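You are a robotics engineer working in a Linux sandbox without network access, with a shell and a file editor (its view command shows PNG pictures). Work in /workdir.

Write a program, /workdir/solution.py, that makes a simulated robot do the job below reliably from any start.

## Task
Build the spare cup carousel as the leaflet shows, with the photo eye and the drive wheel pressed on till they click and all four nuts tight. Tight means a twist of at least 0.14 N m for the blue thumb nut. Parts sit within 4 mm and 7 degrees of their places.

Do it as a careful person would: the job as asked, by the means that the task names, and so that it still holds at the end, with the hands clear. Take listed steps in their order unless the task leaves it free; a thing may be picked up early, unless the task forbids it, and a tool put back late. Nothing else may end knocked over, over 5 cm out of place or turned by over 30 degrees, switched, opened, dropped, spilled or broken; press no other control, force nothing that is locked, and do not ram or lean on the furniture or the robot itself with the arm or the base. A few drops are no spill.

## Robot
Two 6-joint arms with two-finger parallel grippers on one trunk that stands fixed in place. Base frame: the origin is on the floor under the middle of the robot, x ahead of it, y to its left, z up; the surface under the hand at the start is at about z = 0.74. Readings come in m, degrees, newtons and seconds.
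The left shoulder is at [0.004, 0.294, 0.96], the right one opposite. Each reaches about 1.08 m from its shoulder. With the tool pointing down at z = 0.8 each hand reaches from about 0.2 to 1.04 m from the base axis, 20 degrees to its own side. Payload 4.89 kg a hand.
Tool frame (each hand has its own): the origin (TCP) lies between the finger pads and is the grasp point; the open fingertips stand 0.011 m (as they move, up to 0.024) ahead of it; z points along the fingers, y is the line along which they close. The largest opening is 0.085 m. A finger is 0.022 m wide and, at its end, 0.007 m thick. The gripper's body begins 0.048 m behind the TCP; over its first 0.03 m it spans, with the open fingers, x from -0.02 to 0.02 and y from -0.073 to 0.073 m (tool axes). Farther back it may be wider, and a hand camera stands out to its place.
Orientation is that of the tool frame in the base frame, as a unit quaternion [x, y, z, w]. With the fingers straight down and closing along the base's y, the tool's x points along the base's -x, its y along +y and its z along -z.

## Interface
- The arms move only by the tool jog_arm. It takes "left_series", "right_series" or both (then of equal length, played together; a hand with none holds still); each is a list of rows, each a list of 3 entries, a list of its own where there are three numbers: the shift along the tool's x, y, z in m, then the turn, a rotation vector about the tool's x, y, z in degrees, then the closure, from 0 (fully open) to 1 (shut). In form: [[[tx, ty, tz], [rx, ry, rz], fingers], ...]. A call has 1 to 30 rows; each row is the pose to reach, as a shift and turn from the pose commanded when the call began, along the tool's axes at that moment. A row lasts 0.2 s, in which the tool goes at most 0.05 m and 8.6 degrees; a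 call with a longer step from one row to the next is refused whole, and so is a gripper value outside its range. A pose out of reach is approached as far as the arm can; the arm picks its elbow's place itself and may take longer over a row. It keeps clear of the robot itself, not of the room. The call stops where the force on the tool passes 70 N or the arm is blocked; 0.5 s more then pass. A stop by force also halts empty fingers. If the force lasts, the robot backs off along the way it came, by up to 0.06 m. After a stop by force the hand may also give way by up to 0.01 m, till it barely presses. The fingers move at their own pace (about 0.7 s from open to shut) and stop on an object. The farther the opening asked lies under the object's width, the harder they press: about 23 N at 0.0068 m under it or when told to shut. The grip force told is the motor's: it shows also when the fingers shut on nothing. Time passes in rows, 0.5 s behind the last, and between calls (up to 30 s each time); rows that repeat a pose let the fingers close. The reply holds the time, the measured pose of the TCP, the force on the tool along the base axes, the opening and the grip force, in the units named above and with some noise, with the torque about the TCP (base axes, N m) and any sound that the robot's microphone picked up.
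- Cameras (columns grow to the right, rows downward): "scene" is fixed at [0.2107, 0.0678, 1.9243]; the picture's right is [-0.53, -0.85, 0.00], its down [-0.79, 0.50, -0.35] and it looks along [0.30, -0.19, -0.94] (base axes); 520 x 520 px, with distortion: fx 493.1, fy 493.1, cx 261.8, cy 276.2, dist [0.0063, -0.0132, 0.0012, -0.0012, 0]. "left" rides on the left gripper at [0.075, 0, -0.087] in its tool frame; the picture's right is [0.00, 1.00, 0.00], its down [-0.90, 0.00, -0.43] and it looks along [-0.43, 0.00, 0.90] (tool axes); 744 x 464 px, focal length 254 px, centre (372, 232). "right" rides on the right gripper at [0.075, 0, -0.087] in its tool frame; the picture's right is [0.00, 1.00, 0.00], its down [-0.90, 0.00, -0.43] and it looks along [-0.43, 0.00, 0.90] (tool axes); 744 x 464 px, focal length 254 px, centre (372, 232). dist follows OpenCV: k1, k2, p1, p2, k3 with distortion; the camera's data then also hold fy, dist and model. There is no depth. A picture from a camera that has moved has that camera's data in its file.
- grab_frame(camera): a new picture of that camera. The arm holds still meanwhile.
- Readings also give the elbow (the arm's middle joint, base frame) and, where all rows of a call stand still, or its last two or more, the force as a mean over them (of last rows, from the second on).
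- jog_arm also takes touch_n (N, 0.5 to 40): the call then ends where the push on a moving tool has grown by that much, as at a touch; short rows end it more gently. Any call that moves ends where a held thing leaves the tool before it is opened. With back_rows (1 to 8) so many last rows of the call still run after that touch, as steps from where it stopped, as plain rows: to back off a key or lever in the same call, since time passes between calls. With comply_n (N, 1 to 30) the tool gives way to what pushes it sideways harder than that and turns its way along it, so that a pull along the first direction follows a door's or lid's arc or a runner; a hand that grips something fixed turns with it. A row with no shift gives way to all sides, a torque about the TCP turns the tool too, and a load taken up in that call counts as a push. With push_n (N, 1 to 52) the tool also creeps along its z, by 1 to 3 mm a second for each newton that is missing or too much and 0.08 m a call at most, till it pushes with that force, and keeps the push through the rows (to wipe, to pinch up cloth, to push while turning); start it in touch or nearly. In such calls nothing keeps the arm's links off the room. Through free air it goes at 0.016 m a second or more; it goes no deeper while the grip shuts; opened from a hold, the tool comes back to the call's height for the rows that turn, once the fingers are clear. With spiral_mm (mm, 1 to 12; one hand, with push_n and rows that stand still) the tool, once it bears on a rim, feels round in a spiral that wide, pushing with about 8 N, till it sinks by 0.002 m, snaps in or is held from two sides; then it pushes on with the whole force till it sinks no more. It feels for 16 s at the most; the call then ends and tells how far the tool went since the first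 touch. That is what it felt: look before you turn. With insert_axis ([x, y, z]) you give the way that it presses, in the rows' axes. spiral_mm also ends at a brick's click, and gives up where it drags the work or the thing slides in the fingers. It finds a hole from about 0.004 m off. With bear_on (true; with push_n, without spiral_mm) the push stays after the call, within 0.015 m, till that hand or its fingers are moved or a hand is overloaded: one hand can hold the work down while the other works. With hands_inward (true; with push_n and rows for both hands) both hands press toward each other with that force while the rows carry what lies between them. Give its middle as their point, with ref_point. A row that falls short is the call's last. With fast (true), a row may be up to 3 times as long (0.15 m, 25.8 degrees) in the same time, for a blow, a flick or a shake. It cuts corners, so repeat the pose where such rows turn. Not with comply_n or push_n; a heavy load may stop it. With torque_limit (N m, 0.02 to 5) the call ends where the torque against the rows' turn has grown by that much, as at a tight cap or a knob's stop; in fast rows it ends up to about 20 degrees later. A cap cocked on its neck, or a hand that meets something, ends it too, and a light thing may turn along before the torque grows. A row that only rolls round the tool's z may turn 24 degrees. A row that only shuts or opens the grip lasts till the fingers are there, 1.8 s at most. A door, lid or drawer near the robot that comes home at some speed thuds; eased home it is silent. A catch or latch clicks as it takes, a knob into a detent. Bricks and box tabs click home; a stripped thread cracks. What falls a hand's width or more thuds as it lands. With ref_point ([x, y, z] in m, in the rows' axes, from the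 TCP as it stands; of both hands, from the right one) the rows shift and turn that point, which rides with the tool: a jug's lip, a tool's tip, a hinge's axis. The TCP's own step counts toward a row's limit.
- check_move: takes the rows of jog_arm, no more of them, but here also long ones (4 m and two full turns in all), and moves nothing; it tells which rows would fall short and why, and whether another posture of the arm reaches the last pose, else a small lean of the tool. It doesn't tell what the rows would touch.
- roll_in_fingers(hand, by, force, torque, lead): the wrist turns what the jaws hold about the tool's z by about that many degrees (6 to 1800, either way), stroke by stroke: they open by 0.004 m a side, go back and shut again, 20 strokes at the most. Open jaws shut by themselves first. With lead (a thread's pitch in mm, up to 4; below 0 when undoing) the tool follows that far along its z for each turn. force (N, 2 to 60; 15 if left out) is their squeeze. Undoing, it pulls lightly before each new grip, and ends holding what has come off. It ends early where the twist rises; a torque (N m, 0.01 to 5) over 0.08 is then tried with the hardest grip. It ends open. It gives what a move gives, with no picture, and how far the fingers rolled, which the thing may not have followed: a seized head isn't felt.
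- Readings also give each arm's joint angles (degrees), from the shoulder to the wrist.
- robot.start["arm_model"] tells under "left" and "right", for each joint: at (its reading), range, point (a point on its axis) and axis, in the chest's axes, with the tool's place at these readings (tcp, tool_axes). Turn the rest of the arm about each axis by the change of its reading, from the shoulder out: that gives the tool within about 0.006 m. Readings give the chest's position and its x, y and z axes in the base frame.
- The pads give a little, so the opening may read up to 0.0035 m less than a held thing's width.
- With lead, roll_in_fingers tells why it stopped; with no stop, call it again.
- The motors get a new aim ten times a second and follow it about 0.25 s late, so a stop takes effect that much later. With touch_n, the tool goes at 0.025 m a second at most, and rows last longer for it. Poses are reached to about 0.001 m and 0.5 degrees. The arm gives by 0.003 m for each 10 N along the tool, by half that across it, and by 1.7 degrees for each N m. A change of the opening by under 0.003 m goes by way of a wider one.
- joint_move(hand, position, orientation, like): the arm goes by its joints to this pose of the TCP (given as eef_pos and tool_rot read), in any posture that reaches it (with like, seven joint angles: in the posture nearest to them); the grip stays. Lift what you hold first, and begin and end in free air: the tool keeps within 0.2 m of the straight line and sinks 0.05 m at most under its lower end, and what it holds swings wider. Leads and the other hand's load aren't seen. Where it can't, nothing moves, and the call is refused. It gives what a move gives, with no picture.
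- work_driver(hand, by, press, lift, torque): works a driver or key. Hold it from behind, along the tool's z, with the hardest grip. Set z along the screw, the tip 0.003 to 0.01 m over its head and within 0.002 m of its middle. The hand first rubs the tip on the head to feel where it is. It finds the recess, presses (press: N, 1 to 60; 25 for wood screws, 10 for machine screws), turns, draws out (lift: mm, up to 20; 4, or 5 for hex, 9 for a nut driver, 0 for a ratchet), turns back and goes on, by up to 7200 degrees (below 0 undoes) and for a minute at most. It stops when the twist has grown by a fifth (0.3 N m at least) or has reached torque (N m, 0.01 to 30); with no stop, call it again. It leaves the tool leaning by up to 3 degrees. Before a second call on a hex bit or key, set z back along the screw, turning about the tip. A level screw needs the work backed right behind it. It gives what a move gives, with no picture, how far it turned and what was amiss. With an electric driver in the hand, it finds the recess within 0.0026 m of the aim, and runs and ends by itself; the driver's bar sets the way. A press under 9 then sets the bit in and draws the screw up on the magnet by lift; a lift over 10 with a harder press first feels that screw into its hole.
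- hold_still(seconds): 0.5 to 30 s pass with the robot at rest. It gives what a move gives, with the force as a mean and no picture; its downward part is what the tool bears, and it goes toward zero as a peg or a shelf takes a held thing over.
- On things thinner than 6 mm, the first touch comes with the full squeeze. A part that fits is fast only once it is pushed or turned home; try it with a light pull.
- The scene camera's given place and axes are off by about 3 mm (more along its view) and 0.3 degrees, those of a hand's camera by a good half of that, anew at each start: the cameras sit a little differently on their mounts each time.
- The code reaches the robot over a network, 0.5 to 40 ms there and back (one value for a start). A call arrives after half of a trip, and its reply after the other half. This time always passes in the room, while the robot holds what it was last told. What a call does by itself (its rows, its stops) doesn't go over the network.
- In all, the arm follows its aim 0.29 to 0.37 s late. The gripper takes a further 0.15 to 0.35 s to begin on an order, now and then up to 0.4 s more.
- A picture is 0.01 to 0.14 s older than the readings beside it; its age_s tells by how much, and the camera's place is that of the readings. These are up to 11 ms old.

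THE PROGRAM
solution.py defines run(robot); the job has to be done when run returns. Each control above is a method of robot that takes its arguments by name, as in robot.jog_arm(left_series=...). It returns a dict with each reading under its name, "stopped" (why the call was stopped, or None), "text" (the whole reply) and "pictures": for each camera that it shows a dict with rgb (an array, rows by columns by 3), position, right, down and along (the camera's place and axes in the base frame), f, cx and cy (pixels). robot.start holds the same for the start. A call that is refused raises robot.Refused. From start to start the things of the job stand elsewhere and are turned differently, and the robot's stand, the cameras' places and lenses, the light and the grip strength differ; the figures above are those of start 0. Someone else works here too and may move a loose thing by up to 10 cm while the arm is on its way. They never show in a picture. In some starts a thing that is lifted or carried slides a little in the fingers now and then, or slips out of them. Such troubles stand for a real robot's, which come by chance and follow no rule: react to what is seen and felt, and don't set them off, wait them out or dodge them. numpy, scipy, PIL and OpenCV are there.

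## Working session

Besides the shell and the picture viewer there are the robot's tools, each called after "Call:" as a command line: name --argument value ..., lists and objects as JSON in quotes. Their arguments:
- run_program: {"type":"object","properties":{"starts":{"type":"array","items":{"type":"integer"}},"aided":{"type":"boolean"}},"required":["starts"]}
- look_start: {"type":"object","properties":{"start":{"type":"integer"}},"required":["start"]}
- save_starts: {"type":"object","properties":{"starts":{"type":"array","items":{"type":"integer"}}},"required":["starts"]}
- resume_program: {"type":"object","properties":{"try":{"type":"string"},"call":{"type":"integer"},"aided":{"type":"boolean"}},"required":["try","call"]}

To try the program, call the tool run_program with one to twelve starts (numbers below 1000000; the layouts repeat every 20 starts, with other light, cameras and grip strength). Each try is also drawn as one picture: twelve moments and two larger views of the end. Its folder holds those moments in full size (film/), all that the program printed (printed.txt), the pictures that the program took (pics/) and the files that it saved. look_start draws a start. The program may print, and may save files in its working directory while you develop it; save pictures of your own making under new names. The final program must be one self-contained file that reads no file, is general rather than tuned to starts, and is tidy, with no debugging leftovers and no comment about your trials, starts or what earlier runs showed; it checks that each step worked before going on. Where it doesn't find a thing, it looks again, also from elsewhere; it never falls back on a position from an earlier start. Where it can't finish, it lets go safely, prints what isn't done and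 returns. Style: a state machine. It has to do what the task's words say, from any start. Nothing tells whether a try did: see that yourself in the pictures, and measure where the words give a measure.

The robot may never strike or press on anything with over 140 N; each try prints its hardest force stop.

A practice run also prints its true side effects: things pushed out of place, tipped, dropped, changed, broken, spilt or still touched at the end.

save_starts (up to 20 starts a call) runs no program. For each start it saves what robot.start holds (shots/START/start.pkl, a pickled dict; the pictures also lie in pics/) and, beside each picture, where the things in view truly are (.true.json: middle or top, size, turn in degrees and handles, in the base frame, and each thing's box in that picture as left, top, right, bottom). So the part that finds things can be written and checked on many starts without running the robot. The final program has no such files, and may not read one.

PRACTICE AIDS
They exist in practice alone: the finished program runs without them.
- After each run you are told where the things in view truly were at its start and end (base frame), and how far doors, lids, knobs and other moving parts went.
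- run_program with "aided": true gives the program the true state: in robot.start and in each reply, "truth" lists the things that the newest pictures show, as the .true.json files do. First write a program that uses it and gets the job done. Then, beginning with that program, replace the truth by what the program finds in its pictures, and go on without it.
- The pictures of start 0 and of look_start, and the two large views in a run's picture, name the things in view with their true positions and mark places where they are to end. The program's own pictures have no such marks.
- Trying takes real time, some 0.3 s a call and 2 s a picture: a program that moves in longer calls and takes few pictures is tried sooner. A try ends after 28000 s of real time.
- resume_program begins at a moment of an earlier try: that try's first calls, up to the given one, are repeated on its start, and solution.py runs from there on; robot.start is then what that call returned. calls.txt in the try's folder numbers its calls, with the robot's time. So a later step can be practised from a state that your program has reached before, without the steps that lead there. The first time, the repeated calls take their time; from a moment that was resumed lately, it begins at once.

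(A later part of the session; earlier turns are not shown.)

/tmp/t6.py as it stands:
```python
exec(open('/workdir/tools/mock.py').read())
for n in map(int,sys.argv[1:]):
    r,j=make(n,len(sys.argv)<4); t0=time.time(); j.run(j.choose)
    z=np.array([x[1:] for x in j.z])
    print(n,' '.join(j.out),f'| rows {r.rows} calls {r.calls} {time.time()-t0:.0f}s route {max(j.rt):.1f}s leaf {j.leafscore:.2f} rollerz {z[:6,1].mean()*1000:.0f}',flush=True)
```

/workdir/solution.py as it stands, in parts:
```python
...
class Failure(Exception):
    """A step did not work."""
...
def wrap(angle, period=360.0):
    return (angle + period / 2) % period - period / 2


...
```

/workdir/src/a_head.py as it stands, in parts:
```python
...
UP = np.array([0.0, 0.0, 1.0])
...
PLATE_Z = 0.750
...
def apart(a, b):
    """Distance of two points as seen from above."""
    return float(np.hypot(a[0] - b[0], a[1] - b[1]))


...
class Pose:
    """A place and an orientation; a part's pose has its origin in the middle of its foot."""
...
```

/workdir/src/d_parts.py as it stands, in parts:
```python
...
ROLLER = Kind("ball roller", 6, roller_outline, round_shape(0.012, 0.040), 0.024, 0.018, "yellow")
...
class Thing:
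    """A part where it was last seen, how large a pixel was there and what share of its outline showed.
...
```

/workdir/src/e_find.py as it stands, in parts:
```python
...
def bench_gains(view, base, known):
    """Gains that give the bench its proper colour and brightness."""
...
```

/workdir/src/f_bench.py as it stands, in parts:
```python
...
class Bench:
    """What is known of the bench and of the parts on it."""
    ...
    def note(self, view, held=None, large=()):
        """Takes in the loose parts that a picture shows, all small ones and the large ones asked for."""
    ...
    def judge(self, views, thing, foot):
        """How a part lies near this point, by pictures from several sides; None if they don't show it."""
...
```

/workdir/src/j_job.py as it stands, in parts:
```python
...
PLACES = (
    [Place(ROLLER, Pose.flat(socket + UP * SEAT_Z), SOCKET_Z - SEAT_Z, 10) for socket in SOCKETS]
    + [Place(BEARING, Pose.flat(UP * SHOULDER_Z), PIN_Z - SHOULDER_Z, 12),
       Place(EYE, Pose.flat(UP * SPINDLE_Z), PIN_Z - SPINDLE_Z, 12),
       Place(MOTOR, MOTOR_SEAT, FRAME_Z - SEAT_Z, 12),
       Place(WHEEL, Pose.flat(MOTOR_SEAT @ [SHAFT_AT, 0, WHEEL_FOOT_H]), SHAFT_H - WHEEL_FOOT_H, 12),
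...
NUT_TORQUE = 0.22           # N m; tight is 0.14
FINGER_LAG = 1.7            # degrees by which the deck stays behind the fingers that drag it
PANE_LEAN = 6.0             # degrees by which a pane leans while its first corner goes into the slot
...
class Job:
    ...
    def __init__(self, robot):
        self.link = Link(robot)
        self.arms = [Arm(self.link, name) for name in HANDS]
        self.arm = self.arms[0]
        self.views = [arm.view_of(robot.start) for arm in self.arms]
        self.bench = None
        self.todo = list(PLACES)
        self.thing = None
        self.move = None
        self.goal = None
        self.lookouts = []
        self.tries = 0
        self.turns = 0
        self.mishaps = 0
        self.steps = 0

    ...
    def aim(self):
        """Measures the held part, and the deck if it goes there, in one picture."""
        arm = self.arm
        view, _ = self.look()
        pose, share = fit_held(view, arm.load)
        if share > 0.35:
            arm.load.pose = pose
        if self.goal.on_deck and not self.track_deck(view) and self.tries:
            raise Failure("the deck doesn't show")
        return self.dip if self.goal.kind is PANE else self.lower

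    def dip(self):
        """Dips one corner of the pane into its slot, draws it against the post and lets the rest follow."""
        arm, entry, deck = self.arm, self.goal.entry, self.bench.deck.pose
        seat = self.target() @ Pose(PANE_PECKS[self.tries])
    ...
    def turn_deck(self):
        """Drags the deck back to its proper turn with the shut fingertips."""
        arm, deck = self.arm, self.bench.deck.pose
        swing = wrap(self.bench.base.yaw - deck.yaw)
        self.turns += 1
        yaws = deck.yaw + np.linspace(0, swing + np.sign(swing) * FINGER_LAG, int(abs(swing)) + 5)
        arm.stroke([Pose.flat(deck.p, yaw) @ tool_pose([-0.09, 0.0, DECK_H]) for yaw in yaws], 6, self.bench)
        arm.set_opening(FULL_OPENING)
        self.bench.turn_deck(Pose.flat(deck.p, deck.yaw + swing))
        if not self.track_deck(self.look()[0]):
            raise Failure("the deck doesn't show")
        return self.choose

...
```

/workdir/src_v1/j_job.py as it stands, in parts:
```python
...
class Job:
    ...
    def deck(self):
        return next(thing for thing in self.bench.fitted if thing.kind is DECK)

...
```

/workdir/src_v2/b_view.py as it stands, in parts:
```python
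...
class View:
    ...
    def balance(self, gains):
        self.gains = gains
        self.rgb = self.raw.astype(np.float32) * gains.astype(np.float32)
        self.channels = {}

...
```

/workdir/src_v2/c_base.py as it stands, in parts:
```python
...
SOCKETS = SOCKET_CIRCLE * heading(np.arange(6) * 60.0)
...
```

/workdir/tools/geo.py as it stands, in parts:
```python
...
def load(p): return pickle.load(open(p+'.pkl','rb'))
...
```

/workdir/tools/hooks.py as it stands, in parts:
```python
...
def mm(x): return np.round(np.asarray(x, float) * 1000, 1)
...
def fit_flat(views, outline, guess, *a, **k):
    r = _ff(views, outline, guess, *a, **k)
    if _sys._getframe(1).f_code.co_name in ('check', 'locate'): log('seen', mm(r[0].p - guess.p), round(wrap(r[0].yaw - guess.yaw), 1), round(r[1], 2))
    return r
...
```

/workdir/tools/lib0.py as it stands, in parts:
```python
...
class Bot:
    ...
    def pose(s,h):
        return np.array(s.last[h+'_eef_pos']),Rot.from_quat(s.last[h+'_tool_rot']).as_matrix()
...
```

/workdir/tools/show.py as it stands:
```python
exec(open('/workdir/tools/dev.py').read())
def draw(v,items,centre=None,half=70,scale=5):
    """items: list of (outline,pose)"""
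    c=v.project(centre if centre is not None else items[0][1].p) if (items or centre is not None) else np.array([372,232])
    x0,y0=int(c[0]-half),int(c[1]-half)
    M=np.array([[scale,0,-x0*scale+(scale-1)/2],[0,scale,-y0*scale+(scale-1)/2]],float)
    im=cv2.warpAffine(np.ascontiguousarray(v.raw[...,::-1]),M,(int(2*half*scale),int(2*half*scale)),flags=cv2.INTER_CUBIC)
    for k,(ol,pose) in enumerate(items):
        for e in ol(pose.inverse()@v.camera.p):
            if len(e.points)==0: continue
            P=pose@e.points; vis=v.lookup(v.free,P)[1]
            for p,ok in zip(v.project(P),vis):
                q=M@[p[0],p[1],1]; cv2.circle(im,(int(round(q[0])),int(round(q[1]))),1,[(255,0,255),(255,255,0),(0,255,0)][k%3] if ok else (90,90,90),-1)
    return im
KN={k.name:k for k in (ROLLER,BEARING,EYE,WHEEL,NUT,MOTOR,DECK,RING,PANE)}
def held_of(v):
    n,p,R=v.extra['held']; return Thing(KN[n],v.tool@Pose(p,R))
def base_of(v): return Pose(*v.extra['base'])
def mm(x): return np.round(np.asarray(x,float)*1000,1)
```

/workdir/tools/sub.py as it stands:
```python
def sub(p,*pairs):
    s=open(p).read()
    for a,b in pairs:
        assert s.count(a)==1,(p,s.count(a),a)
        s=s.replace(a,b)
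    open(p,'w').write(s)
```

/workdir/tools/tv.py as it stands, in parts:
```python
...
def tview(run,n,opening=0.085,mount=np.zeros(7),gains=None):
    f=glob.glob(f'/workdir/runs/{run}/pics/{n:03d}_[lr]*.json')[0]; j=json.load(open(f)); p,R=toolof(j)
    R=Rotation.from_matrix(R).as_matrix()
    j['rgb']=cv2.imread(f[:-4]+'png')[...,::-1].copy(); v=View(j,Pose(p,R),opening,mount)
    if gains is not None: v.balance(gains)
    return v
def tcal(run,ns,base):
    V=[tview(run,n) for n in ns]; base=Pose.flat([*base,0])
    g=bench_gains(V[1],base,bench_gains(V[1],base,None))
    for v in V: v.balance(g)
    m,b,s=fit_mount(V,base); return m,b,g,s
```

```bash
cd /workdir; python3 - <<'E'
exec(open('/workdir/tools/sub.py').read())
sub('/workdir/src/j_job.py',
("FINGER_LAG = 1.7            # degrees by which the deck stays behind the fingers that drag it","FINGER_LAG = 1.4            # degrees by which the deck may stay behind the fingers that drag it"),
("        self.turns = 0\n        self.mishaps = 0","        self.turns = 0\n        self.lag = FINGER_LAG\n        self.mishaps = 0"),
("np.sign(swing) * FINGER_LAG,","np.sign(swing) * self.lag,"),
('''            raise Failure("the deck doesn't show")
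        return self.choose

    # ------------------------------------------------------------ mishaps''','''            raise Failure("the deck doesn't show")
        shortfall = np.sign(swing) * wrap(self.bench.base.yaw - self.bench.deck.pose.yaw)
        self.lag = np.clip(self.lag + 0.6 * shortfall, 0.0, 2 * FINGER_LAG)
        return self.choose

    # ------------------------------------------------------------ mishaps'''))
E
cat tools/build.sh; tools/build.sh; awk 'length>120' solution.py; python3 -m pyflakes solution.py 2>&1 | head; sed -n 1,175p solution.py
```

```text
#!/bin/bash
# build.sh [extra.py]
cd /workdir; cat src/[a-y]_*.py > solution.py; if [ -n "$1" ]; then cat "$@" >> solution.py; else cat src/z_run.py >> solution.py; fi
python3 -m py_compile solution.py && wc -l solution.py
2305 solution.py
python3.13: No module named pyflakes
"""Builds the spare cup carousel in the order of its leaflet.

Lengths are in metres and angles in degrees.  Places are in the robot's base frame.
"""
from collections import namedtuple
from contextlib import suppress
from dataclasses import dataclass, field, replace
from functools import lru_cache, partial
from itertools import cycle

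import cv2
import numpy as np
from scipy.ndimage import gaussian_filter1d, grey_closing, map_coordinates, maximum_filter1d
from scipy.optimize import least_squares
from scipy.spatial.transform import Rotation

HANDS = ("right", "left")
UP = np.array([0.0, 0.0, 1.0])

# Heights above the floor.
BENCH_Z = 0.740
PLATE_Z = 0.750
FRAME_Z = 0.760
SEAT_Z = 0.752
SOCKET_Z = 0.766
SHOULDER_Z = 0.7775
SPINDLE_Z = 0.794
PIN_Z = 0.8025
DECK_FOOT_Z = 0.778
RACK_Z = 0.745
RACK_WALL_Z = 0.762

# The base plate; offsets are in its own axes, from the spindle.
PLATE_R = 0.150
SOCKET_CIRCLE = 0.115
SOCKET_R = 0.0164
FRAME_AT = np.array([0.0, -0.0658])
BENCH_SPAN = ((-0.21, 0.45), (-0.60, 0.60))

# The parts; heights are from a part's foot.
MOTOR_HALF = (0.030, 0.018)
MOTOR_H = 0.020
SHAFT_AT = -0.013
SHAFT_H = 0.034
WHEEL_FOOT_H = 0.024
DECK_R = 0.136
DECK_H = 0.017
BOSS_R = 0.0218
BOSS_H = 0.029
BORE_R = 0.011
STUD_CIRCLE = 0.046
STUD_H = 0.0365
STUD_R = 0.003
RAIL_R = (0.1213, 0.1328)
RAIL_H = 0.0355
POST_H = 0.0365
POST_HALF_T = 0.0015
RING_R = (0.0223, 0.059)
RING_H = 0.012
NUT_COLLAR = (0.0075, 0.0, 0.004)
NUT_BODY = (0.0103, 0.004, 0.014)
PANE_R = 0.126
SLOT_R = 0.1270
PANE_HALF_T = 0.002
PANE_HALF_ARC = 28.4
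PANE_H = 0.160
LEAFLET_HALF_W = 0.212
LEAFLET_LENGTH = 0.302
LEAFLET_LEAN = 30.0


class Failure(Exception):
    """A step did not work."""


# ---------------------------------------------------------------- geometry

def turn(axis, angle):
    """The matrix of a turn about "x", "y" or "z"."""
    c, s = np.cos(np.radians(angle)), np.sin(np.radians(angle))
    return np.array({"x": [[1, 0, 0], [0, c, -s], [0, s, c]], "y": [[c, 0, s], [0, 1, 0], [-s, 0, c]],
                     "z": [[c, -s, 0], [s, c, 0], [0, 0, 1]]}[axis])


def heading(angle):
    """Level unit vector(s) at the given angle(s) from x."""
    a = np.radians(angle)
    return np.stack([np.cos(a), np.sin(a), np.zeros_like(a)], -1)


def bearing_of(vector):
    return float(np.degrees(np.arctan2(vector[1], vector[0])))


def wrap(angle, period=360.0):
    return (angle + period / 2) % period - period / 2


def at_height(point, z):
    return np.array([point[0], point[1], z])


def apart(a, b):
    """Distance of two points as seen from above."""
    return float(np.hypot(a[0] - b[0], a[1] - b[1]))


def unit(vector):
    return vector / np.maximum(np.linalg.norm(vector, axis=-1, keepdims=True), 1e-12)


@dataclass
class Pose:
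    """A place and an orientation; a part's pose has its origin in the middle of its foot."""
    p: np.ndarray
    R: np.ndarray = field(default_factory=lambda: np.eye(3))

    @staticmethod
    def flat(point, yaw=0.0):
        return Pose(np.array(point, float), turn("z", yaw))

    def __matmul__(self, other):
        if isinstance(other, Pose):
            return Pose(self.p + self.R @ other.p, self.R @ other.R)
        return self.p + np.asarray(other, float) @ self.R.T

    def inverse(self):
        return Pose(-self.R.T @ self.p, self.R.T)

    def shifted(self, shift):
        return Pose(self.p + shift, self.R)

    def raised(self, height):
        return self.shifted(UP * height)

    def swung(self, pivot, rotation):
        """The pose turned about a point; the point and the turn are given in its own axes."""
        return self @ Pose(pivot - rotation @ pivot, rotation)

    @property
    def yaw(self):
        return bearing_of(self.R[:, 0])

    @property
    def lean(self):
        return float(np.degrees(np.arccos(np.clip(self.R[2, 2], -1, 1))))


def angle_between(a, b):
    return float(np.degrees(Rotation.from_matrix(a.R.T @ b.R).magnitude()))


def tool_pose(point, yaw=0.0, tilt=0.0, bank=0.0):
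    """The tool pointing down, its fingers leaning by tilt towards the heading yaw and by bank to the left of it."""
    return Pose(np.array(point, float), turn("z", yaw) @ turn("x", bank) @ turn("y", 180.0 - tilt))


def tool_yaw(pose):
    return wrap(bearing_of(pose.R[:, 1]) - 90.0)


def tool_tilt(pose):
    return float(np.degrees(np.arctan2(-pose.R[2, 0], -pose.R[2, 2])))


def tool_bank(pose):
    return float(np.degrees(np.arcsin(pose.R[2, 1])))


def tip_reach(opening):
    """How far the fingertips stand ahead of the TCP."""
    return float(np.interp(opening, [0, 0.021, 0.0426, 0.0595, 0.085],
                           [0.0238, 0.0242, 0.0224, 0.0191, 0.011]))
```

```bash
cd /workdir; python3 - <<'E'
import ast,re,collections
s=open('solution.py').read(); t=ast.parse(s)
names=[n.name for n in ast.walk(t) if isinstance(n,(ast.FunctionDef,ast.ClassDef))]+[x.id for n in t.body if isinstance(n,ast.Assign) for tg in n.targets for x in ast.walk(tg) if isinstance(x,ast.Name)]+[a.asname or a.name for n in t.body if isinstance(n,(ast.Import,ast.ImportFrom)) for a in n.names]
print([n for n in names if len(re.findall(r'\b'+n+r'\b',s))<2])
E
cp solution.py /tmp/final_v2.py; rm -rf src_v3; cp -r src src_v3; (python3 /tmp/t6.py 10 | cut -c1-200) & python3 /tmp/t6.py 13 | cut -c1-200; wait; tail -8 solution.py
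```

```text
['__matmul__']
The carousel is built.
13 ro:29/34 ro:42/35 ro:41/37 ro:40/33 ro:40/31 ro:36/38 be:21/52 ey:27/36 mo:33/31 wh:26/31 deL:31/66 riL:24/79 nuL:38/40 nuL:19/62 nuL:34/38 nu:30/47 pa:43/70[46,121,107] pa:45/57[87,69,47] T pa:34/
The carousel is built.
10 ro:35/31 ro:44/41 ro:48/35 ro:42/35 ro:46/50 roR24:25/35 be:26/50 ey:24/41 mo:19/35 wh:41/24 deL:34/63 ri:26/79 nuL:24/59 nuL:34/38 nuL:32/43 nu:49/45 pa*:28/46[113,17,107] paL-12:24/94[16,20,107] 
            arm.set_opening(min(arm.opening + 0.015, FULL_OPENING))
            arm.move(arm.within_reach(arm.tool.raised(0.08)), 0.01)
        print("Not done:", ", ".join(place.kind.name for place in self.todo) or "the deck's last turn")


def run(robot):
    job = Job(robot)
    job.run(job.locate)
```

Call:
run_program --starts '[170,173,179,184]'

```text
start 170: the program ran to its end; ended at 325 s after 153 calls; force stops 0; side effects: none; picture: runs/027_start170/film.png
truly, at the start (base frame, m): yellow ball roller middle [0.645, -0.459, 0.76], turned -136.0 degrees; yellow ball roller middle [0.749, -0.292, 0.76], turned 33.0 degrees; yellow ball roller middle [0.95, -0.465, 0.76], turned 88.0 degrees; yellow ball roller middle [0.941, -0.343, 0.76], turned -106.0 degrees; yellow ball roller middle [0.645, -0.359, 0.76], turned 123.0 degrees; yellow ball roller middle [0.584, -0.482, 0.76], turned -18.0 degrees; ball bearing middle [0.582, -0.232, 0.747], turned -7.0 degrees; green gear motor middle [0.674, -0.222, 0.757], turned 175.0 degrees; carousel deck middle [0.707, 0.431, 0.758], turned 105.0 degrees; hub ring middle [0.83, -0.185, 0.746], turned 175.0 degrees; curved drum pane middle [0.795, -0.332, 0.825], turned 0.0 degrees; curved drum pane middle [0.795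, -0.368, 0.825], turned 0.0 degrees; curved drum pane middle [0.795, -0.404, 0.825], turned 0.0 degrees; red photo eye middle [0.573, -0.117, 0.747], turned -99.0 degrees; orange drive wheel middle [0.549, -0.41, 0.747], turned 157.0 degrees; blue thumb nut middle [0.704, -0.442, 0.747], turned 73.0 degrees
truly, at the end (base frame, m): yellow ball roller middle [0.645, -0.459, 0.76], turned -136.0 degrees; yellow ball roller middle [0.749, -0.292, 0.76], turned 33.0 degrees; yellow ball roller middle [0.95, -0.465, 0.76], turned 88.0 degrees; yellow ball roller middle [0.81, 0.024, 0.772], turned -35.0 degrees; yellow ball roller middle [0.645, -0.359, 0.76], turned 123.0 degrees; yellow ball roller middle [0.584, -0.482, 0.76], turned -18.0 degrees; ball bearing middle [0.582, -0.232, 0.747], turned -7.0 degrees; green gear motor middle [0.674, -0.222, 0.757], turned 175.0 degrees; carousel deck middle [0.707, 0.431, 0.758], turned 105.0 degrees; hub ring middle [0.83, -0.185, 0.746], turned 175.0 degrees; curved drum pane middle [0.795, -0.332, 0.825], turned 0.0 degrees; curved drum pane middle [0.795, -0.368, 0.825], turned 0.0 degrees; curved drum pane middle [0.795, -0.404, 0.825], turned 0.0 degrees; red photo eye middle [0.573, -0.117, 0.747], turned -99.0 degrees; orange drive wheel middle [0.549, -0.41, 0.747], turned 157.0 degrees; blue thumb nut middle [0.704, -0.442, 0.747], turned 73.0 degrees
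Mishap: the ball roller slipped out of the fingers
Mishap: the fingers didn't close on the ball roller
Mishap: the fingers didn't close on the ball roller
Mishap: the fingers didn't close on the ball roller
Mishap: the fingers didn't close on the ball roller
Mishap: the fingers didn't close on the ball roller
Mishap: the fingers didn't close on the ball roller
Not done: ball roller, ball roller, ball roller, ball roller, ball roller, ball roller, bearing, photo eye, gear motor, drive wheel, deck, hub ring, thumb nut, thumb nut, thumb nut, thumb nut, drum pane, drum pane, drum pane

start 173: the program ran to its end; ended at 1592 s after 502 calls; force stops 0; side effects: none; picture: runs/027_start173/film.png
truly, at the start (base frame, m): yellow ball roller middle [0.471, -0.378, 0.76], turned -108.0 degrees; yellow ball roller middle [0.507, -0.145, 0.76], turned -146.0 degrees; yellow ball roller middle [0.552, -0.529, 0.76], turned 32.0 degrees; yellow ball roller middle [0.48, -0.476, 0.76], turned -69.0 degrees; yellow ball roller middle [0.841, -0.404, 0.76], turned -179.0 degrees; yellow ball roller middle [0.513, -0.279, 0.76], turned 76.0 degrees; ball bearing middle [0.43, -0.088, 0.747], turned 133.0 degrees; green gear motor middle [0.558, -0.207, 0.757], turned 25.0 degrees; carousel deck middle [0.595, 0.361, 0.758], turned -85.0 degrees; hub ring middle [0.705, -0.21, 0.746], turned -64.0 degrees; curved drum pane middle [0.695, -0.332, 0.825], turned 0.0 degrees; curved drum pane middle [0.695, -0.368, 0.825], turned 0.0 degrees; curved drum pane middle [0.695, -0.404, 0.825], turned 0.0 degrees; red photo eye middle [0.49, -0.205, 0.747], turned -155.0 degrees; orange drive wheel middle [0.573, -0.314, 0.747], turned -74.0 degrees; blue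 thumb nut middle [0.866, -0.242, 0.747], turned 98.0 degrees
truly, at the end (base frame, m): yellow ball roller middle [0.479, 0.024, 0.772], turned 91.0 degrees; yellow ball roller middle [0.653, -0.076, 0.772], turned -25.0 degrees; yellow ball roller middle [0.538, -0.075, 0.772], turned 150.0 degrees; carousel deck middle [0.594, 0.023, 0.796], turned -89.0 degrees; hub ring middle [0.594, 0.023, 0.801], turned 0.0 degrees; curved drum pane middle [0.652, 0.127, 0.875], turned 150.0 degrees; curved drum pane middle [0.714, 0.025, 0.875], turned 91.0 degrees; curved drum pane middle [0.655, -0.08, 0.875], turned 31.0 degrees; red photo eye middle [0.595, 0.024, 0.801], turned -125.0 degrees; blue thumb nut middle [0.627, -0.009, 0.814], turned 92.0 degrees; blue thumb nut middle [0.562, -0.01, 0.814], turned -116.0 degrees; blue thumb nut middle [0.627, 0.056, 0.814], turned -97.0 degrees; blue thumb nut middle [0.561, 0.055, 0.814], turned 129.0 degrees; box of seals middle [0.48, -0.8, 0.754], turned 6.0 degrees
Mishap: the ball roller slipped out of the fingers
Mishap: the ball roller slipped out of the fingers
Mishap: the gear motor slipped out of the fingers
The carousel is built.

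start 179: the program ran to its end; ended at 1697 s after 499 calls; force stops 0; side effects: none; picture: runs/027_start179/film.png
truly, at the start (base frame, m): yellow ball roller middle [0.637, -0.032, 0.76], turned 173.0 degrees; yellow ball roller middle [0.725, -0.16, 0.76], turned -167.0 degrees; yellow ball roller middle [0.587, -0.212, 0.76], turned -16.0 degrees; yellow ball roller middle [0.725, -0.314, 0.76], turned -19.0 degrees; yellow ball roller middle [1.0, -0.171, 0.76], turned -147.0 degrees; yellow ball roller middle [0.615, -0.149, 0.76], turned 142.0 degrees; ball bearing middle [0.713, -0.025, 0.747], turned -128.0 degrees; green gear motor middle [0.674, -0.216, 0.757], turned 98.0 degrees; carousel deck middle [0.737, 0.552, 0.758], turned 108.0 degrees; hub ring middle [0.866, -0.055, 0.746], turned 135.0 degrees; curved drum pane middle [0.845, -0.182, 0.825], turned 0.0 degrees; curved drum pane middle [0.845, -0.218, 0.825], turned 0.0 degrees; curved drum pane middle [0.845, -0.254, 0.825], turned 0.0 degrees; red photo eye middle [0.652, -0.294, 0.747], turned 43.0 degrees; orange drive wheel middle [0.867, -0.368, 0.747], turned -132.0 degrees; blue thumb nut middle [0.599, 0.103, 0.747], turned 57.0 degrees
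truly, at the end (base frame, m): yellow ball roller middle [0.688, 0.074, 0.772], turned 10.0 degrees; yellow ball roller middle [0.802, 0.074, 0.772], turned -178.0 degrees; green gear motor middle [0.745, 0.108, 0.769], turned -90.0 degrees; carousel deck middle [0.746, 0.173, 0.796], turned -91.0 degrees; hub ring middle [0.746, 0.173, 0.801], turned 89.0 degrees; curved drum pane middle [0.806, 0.275, 0.875], turned 150.0 degrees; curved drum pane middle [0.865, 0.172, 0.875], turned 89.0 degrees; curved drum pane middle [0.804, 0.068, 0.875], turned 29.0 degrees; red photo eye middle [0.745, 0.174, 0.801], turned 28.0 degrees; blue thumb nut middle [0.714, 0.206, 0.814], turned 4.0 degrees; blue thumb nut middle [0.778, 0.14, 0.814], turned 99.0 degrees; blue thumb nut middle [0.779, 0.205, 0.814], turned -115.0 degrees; blue thumb nut middle [0.713, 0.141, 0.814], turned 164.0 degrees; box of seals middle [0.63, -0.65, 0.754], turned 6.0 degrees; box of test strips middle [0.63, -0.745, 0.752], turned -2.0 degrees
Mishap: the drum pane slipped out of the fingers
The carousel is built.

start 184: the program ran to its end; ended at 1418 s after 401 calls; force stops 0; side effects: none; picture: runs/027_start184/film.png
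truly, at the start (base frame, m): yellow ball roller middle [0.447, -0.043, 0.76], turned 21.0 degrees; yellow ball roller middle [0.552, -0.198, 0.76], turned -71.0 degrees; yellow ball roller middle [0.461, -0.257, 0.76], turned 61.0 degrees; yellow ball roller middle [0.738, -0.431, 0.76], turned -66.0 degrees; yellow ball roller middle [0.655, -0.441, 0.76], turned 152.0 degrees; yellow ball roller middle [0.503, -0.184, 0.76], turned -93.0 degrees; ball bearing middle [0.577, -0.338, 0.747], turned -35.0 degrees; green gear motor middle [0.812, -0.247, 0.757], turned -155.0 degrees; carousel deck middle [0.533, 0.449, 0.758], turned -47.0 degrees; hub ring middle [0.729, -0.127, 0.746], turned 5.0 degrees; curved drum pane middle [0.695, -0.282, 0.825], turned 0.0 degrees; curved drum pane middle [0.695, -0.318, 0.825], turned 0.0 degrees; curved drum pane middle [0.695, -0.354, 0.825], turned 0.0 degrees; red photo eye middle [0.448, -0.335, 0.747], turned -162.0 degrees; orange drive wheel middle [0.588, -0.123, 0.747], turned -172.0 degrees; blue thumb nut middle [0.518, -0.13, 0.747], turned -109.0 degrees
truly, at the end (base frame, m): yellow ball roller middle [0.48, 0.074, 0.772], turned 105.0 degrees; yellow ball roller middle [0.652, -0.026, 0.772], turned -96.0 degrees; yellow ball roller middle [0.538, -0.026, 0.772], turned 137.0 degrees; green gear motor middle [0.595, 0.008, 0.769], turned -91.0 degrees; carousel deck middle [0.594, 0.073, 0.796], turned -91.0 degrees; hub ring middle [0.594, 0.072, 0.801], turned 0.0 degrees; curved drum pane middle [0.655, 0.175, 0.875], turned 149.0 degrees; curved drum pane middle [0.714, 0.07, 0.875], turned 89.0 degrees; curved drum pane middle [0.652, -0.032, 0.875], turned 29.0 degrees; red photo eye middle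 [0.595, 0.074, 0.801], turned -133.0 degrees; blue thumb nut middle [0.561, 0.041, 0.814], turned -103.0 degrees; blue thumb nut middle [0.626, 0.04, 0.814], turned 38.0 degrees; blue thumb nut middle [0.562, 0.106, 0.814], turned -2.0 degrees; blue thumb nut middle [0.627, 0.105, 0.814], turned 165.0 degrees; box of seals middle [0.48, -0.75, 0.754], turned 6.0 degrees; box of grease middle [0.605, -0.745, 0.755], turned 3.0 degrees
The carousel is built.
```

```bash
cd /workdir; cat tools/pm.py tools/pp.py tools/tv.py; cat runs/027_start170/calls.txt | cut -c1-150 | sed -n 20,75p; ls runs/027_start170/pics | grep png | tr '\n' ' '
```

```text
import sys,glob,cv2,numpy as np
d=sys.argv[1]; cols=int(sys.argv[2]); ims=[]
for n in sys.argv[3:]:
    f=glob.glob(f'{d}/pics/{int(n):03d}_*.png')[0]; im=cv2.imread(f)
    cv2.putText(im,n,(5,20),0,0.7,(0,255,255),2); ims.append(im)
while len(ims)%cols: ims.append(ims[0]*0)
cv2.imwrite('/workdir/view/a.png',np.vstack([np.hstack(ims[i:i+cols]) for i in range(0,len(ims),cols)]))
import sys,glob,json,re,numpy as np
from scipy.spatial.transform import Rotation
def toolof(j):
    C=np.array([j['right'],j['down'],j['along']]).T
    M=np.array([[0,1,0],[-.9,0,-.43],[-.43,0,.9]]).T; M/=np.linalg.norm(M,axis=0)
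    R=C@M.T; p=np.array(j['position'])-R@[0.075,0,-0.087]
    return p,R
if __name__=='__main__':
    d=sys.argv[1]; lo=int(sys.argv[2]); hi=int(sys.argv[3])
    for f in sorted(glob.glob(d+'/pics/*.json')):
        n=int(re.search(r'(\d+)_\w+.json',f).group(1))
        if lo<=n<=hi and 'scene' not in f:
            j=json.load(open(f)); p,R=toolof(j)
            print(f.split('/')[-1],j.get('time_s'),(p*1000).round(1),'yaw',round(np.degrees(np.arctan2(R[1,1],R[0,1]))-90),'tilt',round(np.degrees(np.arccos(min(1,-R[2,2])))))
exec(open('/workdir/tools/show.py').read())
import re
from pp import toolof
def tview(run,n,opening=0.085,mount=np.zeros(7),gains=None):
    f=glob.glob(f'/workdir/runs/{run}/pics/{n:03d}_[lr]*.json')[0]; j=json.load(open(f)); p,R=toolof(j)
    R=Rotation.from_matrix(R).as_matrix()
    j['rgb']=cv2.imread(f[:-4]+'png')[...,::-1].copy(); v=View(j,Pose(p,R),opening,mount)
    if gains is not None: v.balance(gains)
    return v
def tcal(run,ns,base):
    V=[tview(run,n) for n in ns]; base=Pose.flat([*base,0])
    g=bench_gains(V[1],base,bench_gains(V[1],base,None))
    for v in V: v.balance(g)
    m,b,s=fit_mount(V,base); return m,b,g,s
20 51.4 s jog_arm
21 51.4 s grab_frame
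22 55.9 s jog_arm
23 55.9 s grab_frame
24 60.2 s jog_arm
25 65.9 s jog_arm
26 67.9 s jog_arm
27 67.9 s grab_frame
28 70.0 s jog_arm
29 71.1 s jog_arm
30 72.9 s jog_arm
31 74.6 s jog_arm
32 82.3 s jog_arm
33 84.0 s jog_arm
34 84.0 s grab_frame
35 85.3 s jog_arm
36 86.5 s jog_arm
37 87.7 s jog_arm
38 89.8 s jog_arm
39 92.4 s jog_arm
40 92.4 s grab_frame
41 94.4 s jog_arm
42 99.1 s jog_arm
43 99.1 s grab_frame
44 103.9 s jog_arm
45 103.9 s grab_frame
46 108.7 s jog_arm
47 108.7 s grab_frame
48 110.8 s jog_arm
49 115.9 s jog_arm
50 115.9 s grab_frame
51 116.9 s jog_arm
52 119.3 s jog_arm
53 120.8 s jog_arm
54 122.2 s jog_arm
55 123.9 s jog_arm
56 125.3 s jog_arm
57 129.8 s jog_arm
58 129.8 s grab_frame
59 131.6 s jog_arm
60 137.3 s jog_arm
61 139.5 s jog_arm
62 139.5 s grab_frame
63 144.3 s jog_arm
64 144.3 s grab_frame
65 149.1 s jog_arm
66 149.1 s grab_frame
67 151.3 s jog_arm
68 156.9 s jog_arm
69 156.9 s grab_frame
70 157.9 s jog_arm
71 160.4 s jog_arm
72 161.8 s jog_arm
73 163.3 s jog_arm
74 164.9 s jog_arm
75 166.6 s jog_arm
000_left.png 000_right.png 000_scene.png 005_left.png 008_left.png 010_left.png 013_left.png 018_right.png 022_right.png 025_right.png 027_right.png 030_right.png 035_right.png 044_right.png 051_right.png 055_right.png 058_right.png 060_right.png 064_right.png 074_right.png 080_right.png 082_right.png 085_right.png 088_right.png 098_right.png 103_right.png 105_right.png 108_right.png 111_right.png 121_right.png 124_right.png 126_right.png 129_right.png 133_right.png 142_right.png 146_right.png 148_right.png 150_right.png 155_right.png 165_right.png 168_right.png 170_right.png 173_right.png 176_right.png 
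```

View /workdir/runs/027_start170/film.png

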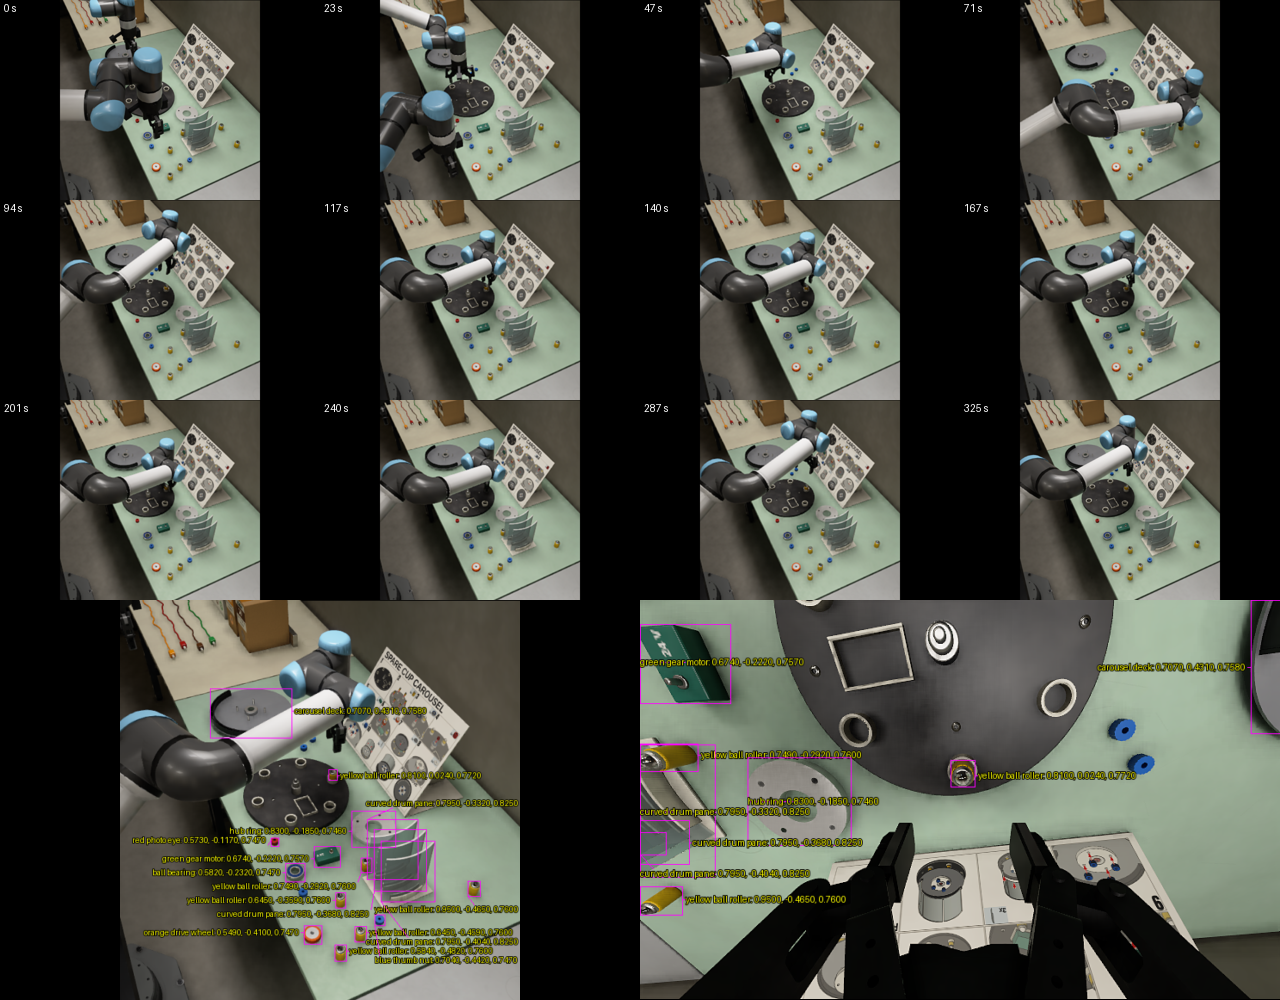

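```bash
cd /workdir; python3 tools/pp.py runs/027_start170 30 90; python3 tools/pm.py runs/027_start170 3 044 051 055 058 060 064; cat > /tmp/a30.py <<'E'
exec(open('/workdir/tools/tv.py').read())
run='027_start170'
m,b,g,s=tcal(run,(25,27,30),(.695,.024)); print(mm(m),mm(b.p),s)
L=pickle.load(open('/tmp/leaf10.pkl','rb')); B=Bench(b,Pose(L[0],L[1])); B.upset|={ROLLER}
V=[]
for n in (55,58,60):
    v=tview(run,n,0.042,m,g); v.balance(bench_gains(v,b,g)); V.append(v)
    print(n,[(mm(t.pose.p),t.lean,t.askew,round(t.share,2)) for t in B.note(v) if t.kind is ROLLER and apart(t.pose.p,b.p)<0.16])
foot=b@(SOCKETS[0]+UP*PLATE_Z)
t=B.judge(V,Thing(ROLLER,Pose(foot)),foot); print(mm(t.pose.p),mm(t.middle),t.lean,t.askew,t.share)
seat=b@PLACES[0].pose
for vs in (V,V[:1],V[1:2],V[2:]):
    p,sh=fit_flat(vs,roller_outline,seat,False,least=5); print(mm(p.p-seat.p),sh)
E
python3 /tmp/a30.py; sed -n 12,22p src/d_parts.py
```

```text
030_right.json None [700.8 -29.5 901.3] yaw -225 tilt 0
035_right.json None [ 943.5 -337.8  823.8] yaw -45 tilt 1
044_right.json None [810.7  24.8 815.2] yaw 15 tilt 0
051_right.json None [786.5   6.3 930.8] yaw 31 tilt 10
055_right.json None [816.4  28.3 818.3] yaw -79 tilt 0
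058_right.json None [812.2  22.8 817.5] yaw 30 tilt 0
060_right.json None [817.   27.6 816.8] yaw -219 tilt 1
064_right.json None [810.6  24.5 827. ] yaw 20 tilt 0
074_right.json None [811.9  25.7 931. ] yaw -239 tilt 10
080_right.json None [812.4  25.9 817.4] yaw -79 tilt 0
082_right.json None [809.6  23.7 818.4] yaw 31 tilt 0
085_right.json None [814.2  23.1 817.5] yaw -219 tilt 0
088_right.json None [810.2  24.1 827.1] yaw 1 tilt 1
[-0.9  0.4 -0.7 -0.7 -3.1  1.7  1.6] [ 6.962e+02  2.460e+01 -1.000e-01] 0.9972640218878249
55 [(array([811.1,  23. , 749.9]), 0.0, False, 0.66)]
58 [(array([816.1,  27.3, 749.9]), 0.0, False, 0.48)]
60 [(array([809.5,  25.4, 749.9]), 0.0, False, 0.62)]
[791.4  17.8 766.5] [810.2  24.6 766.5] 90.0 True 0.0
[-0.3  0.1  0. ] 0.5
[-0.2 -0.4  0. ] 0.6615384615384615
[0.6 0.9 0. ] 0.6190476190476191
[-0.9  0.5  0. ] 0.640625
def roller_outline(eye):
    if np.hypot(eye[0], eye[1]) > 1.6 * eye[2]:
        return cylinder_outline(eye, 0.0116, 0.0, 0.0285, "yellow")
    collar = arc([0, 0, 0.0286], 0.0104, 36, "yellow", -1)
    foot, shoulder, *sides = cylinder_outline(eye, 0.012, 0.0005, 0.027, "yellow")
    if np.hypot(eye[0], eye[1]) < 0.2 * eye[2]:
        return [foot, shoulder, collar]
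    return [foot, bevelled(only(collar, facing(collar, eye) > 0), -1)] + sides


def bearing_outline(eye):
```

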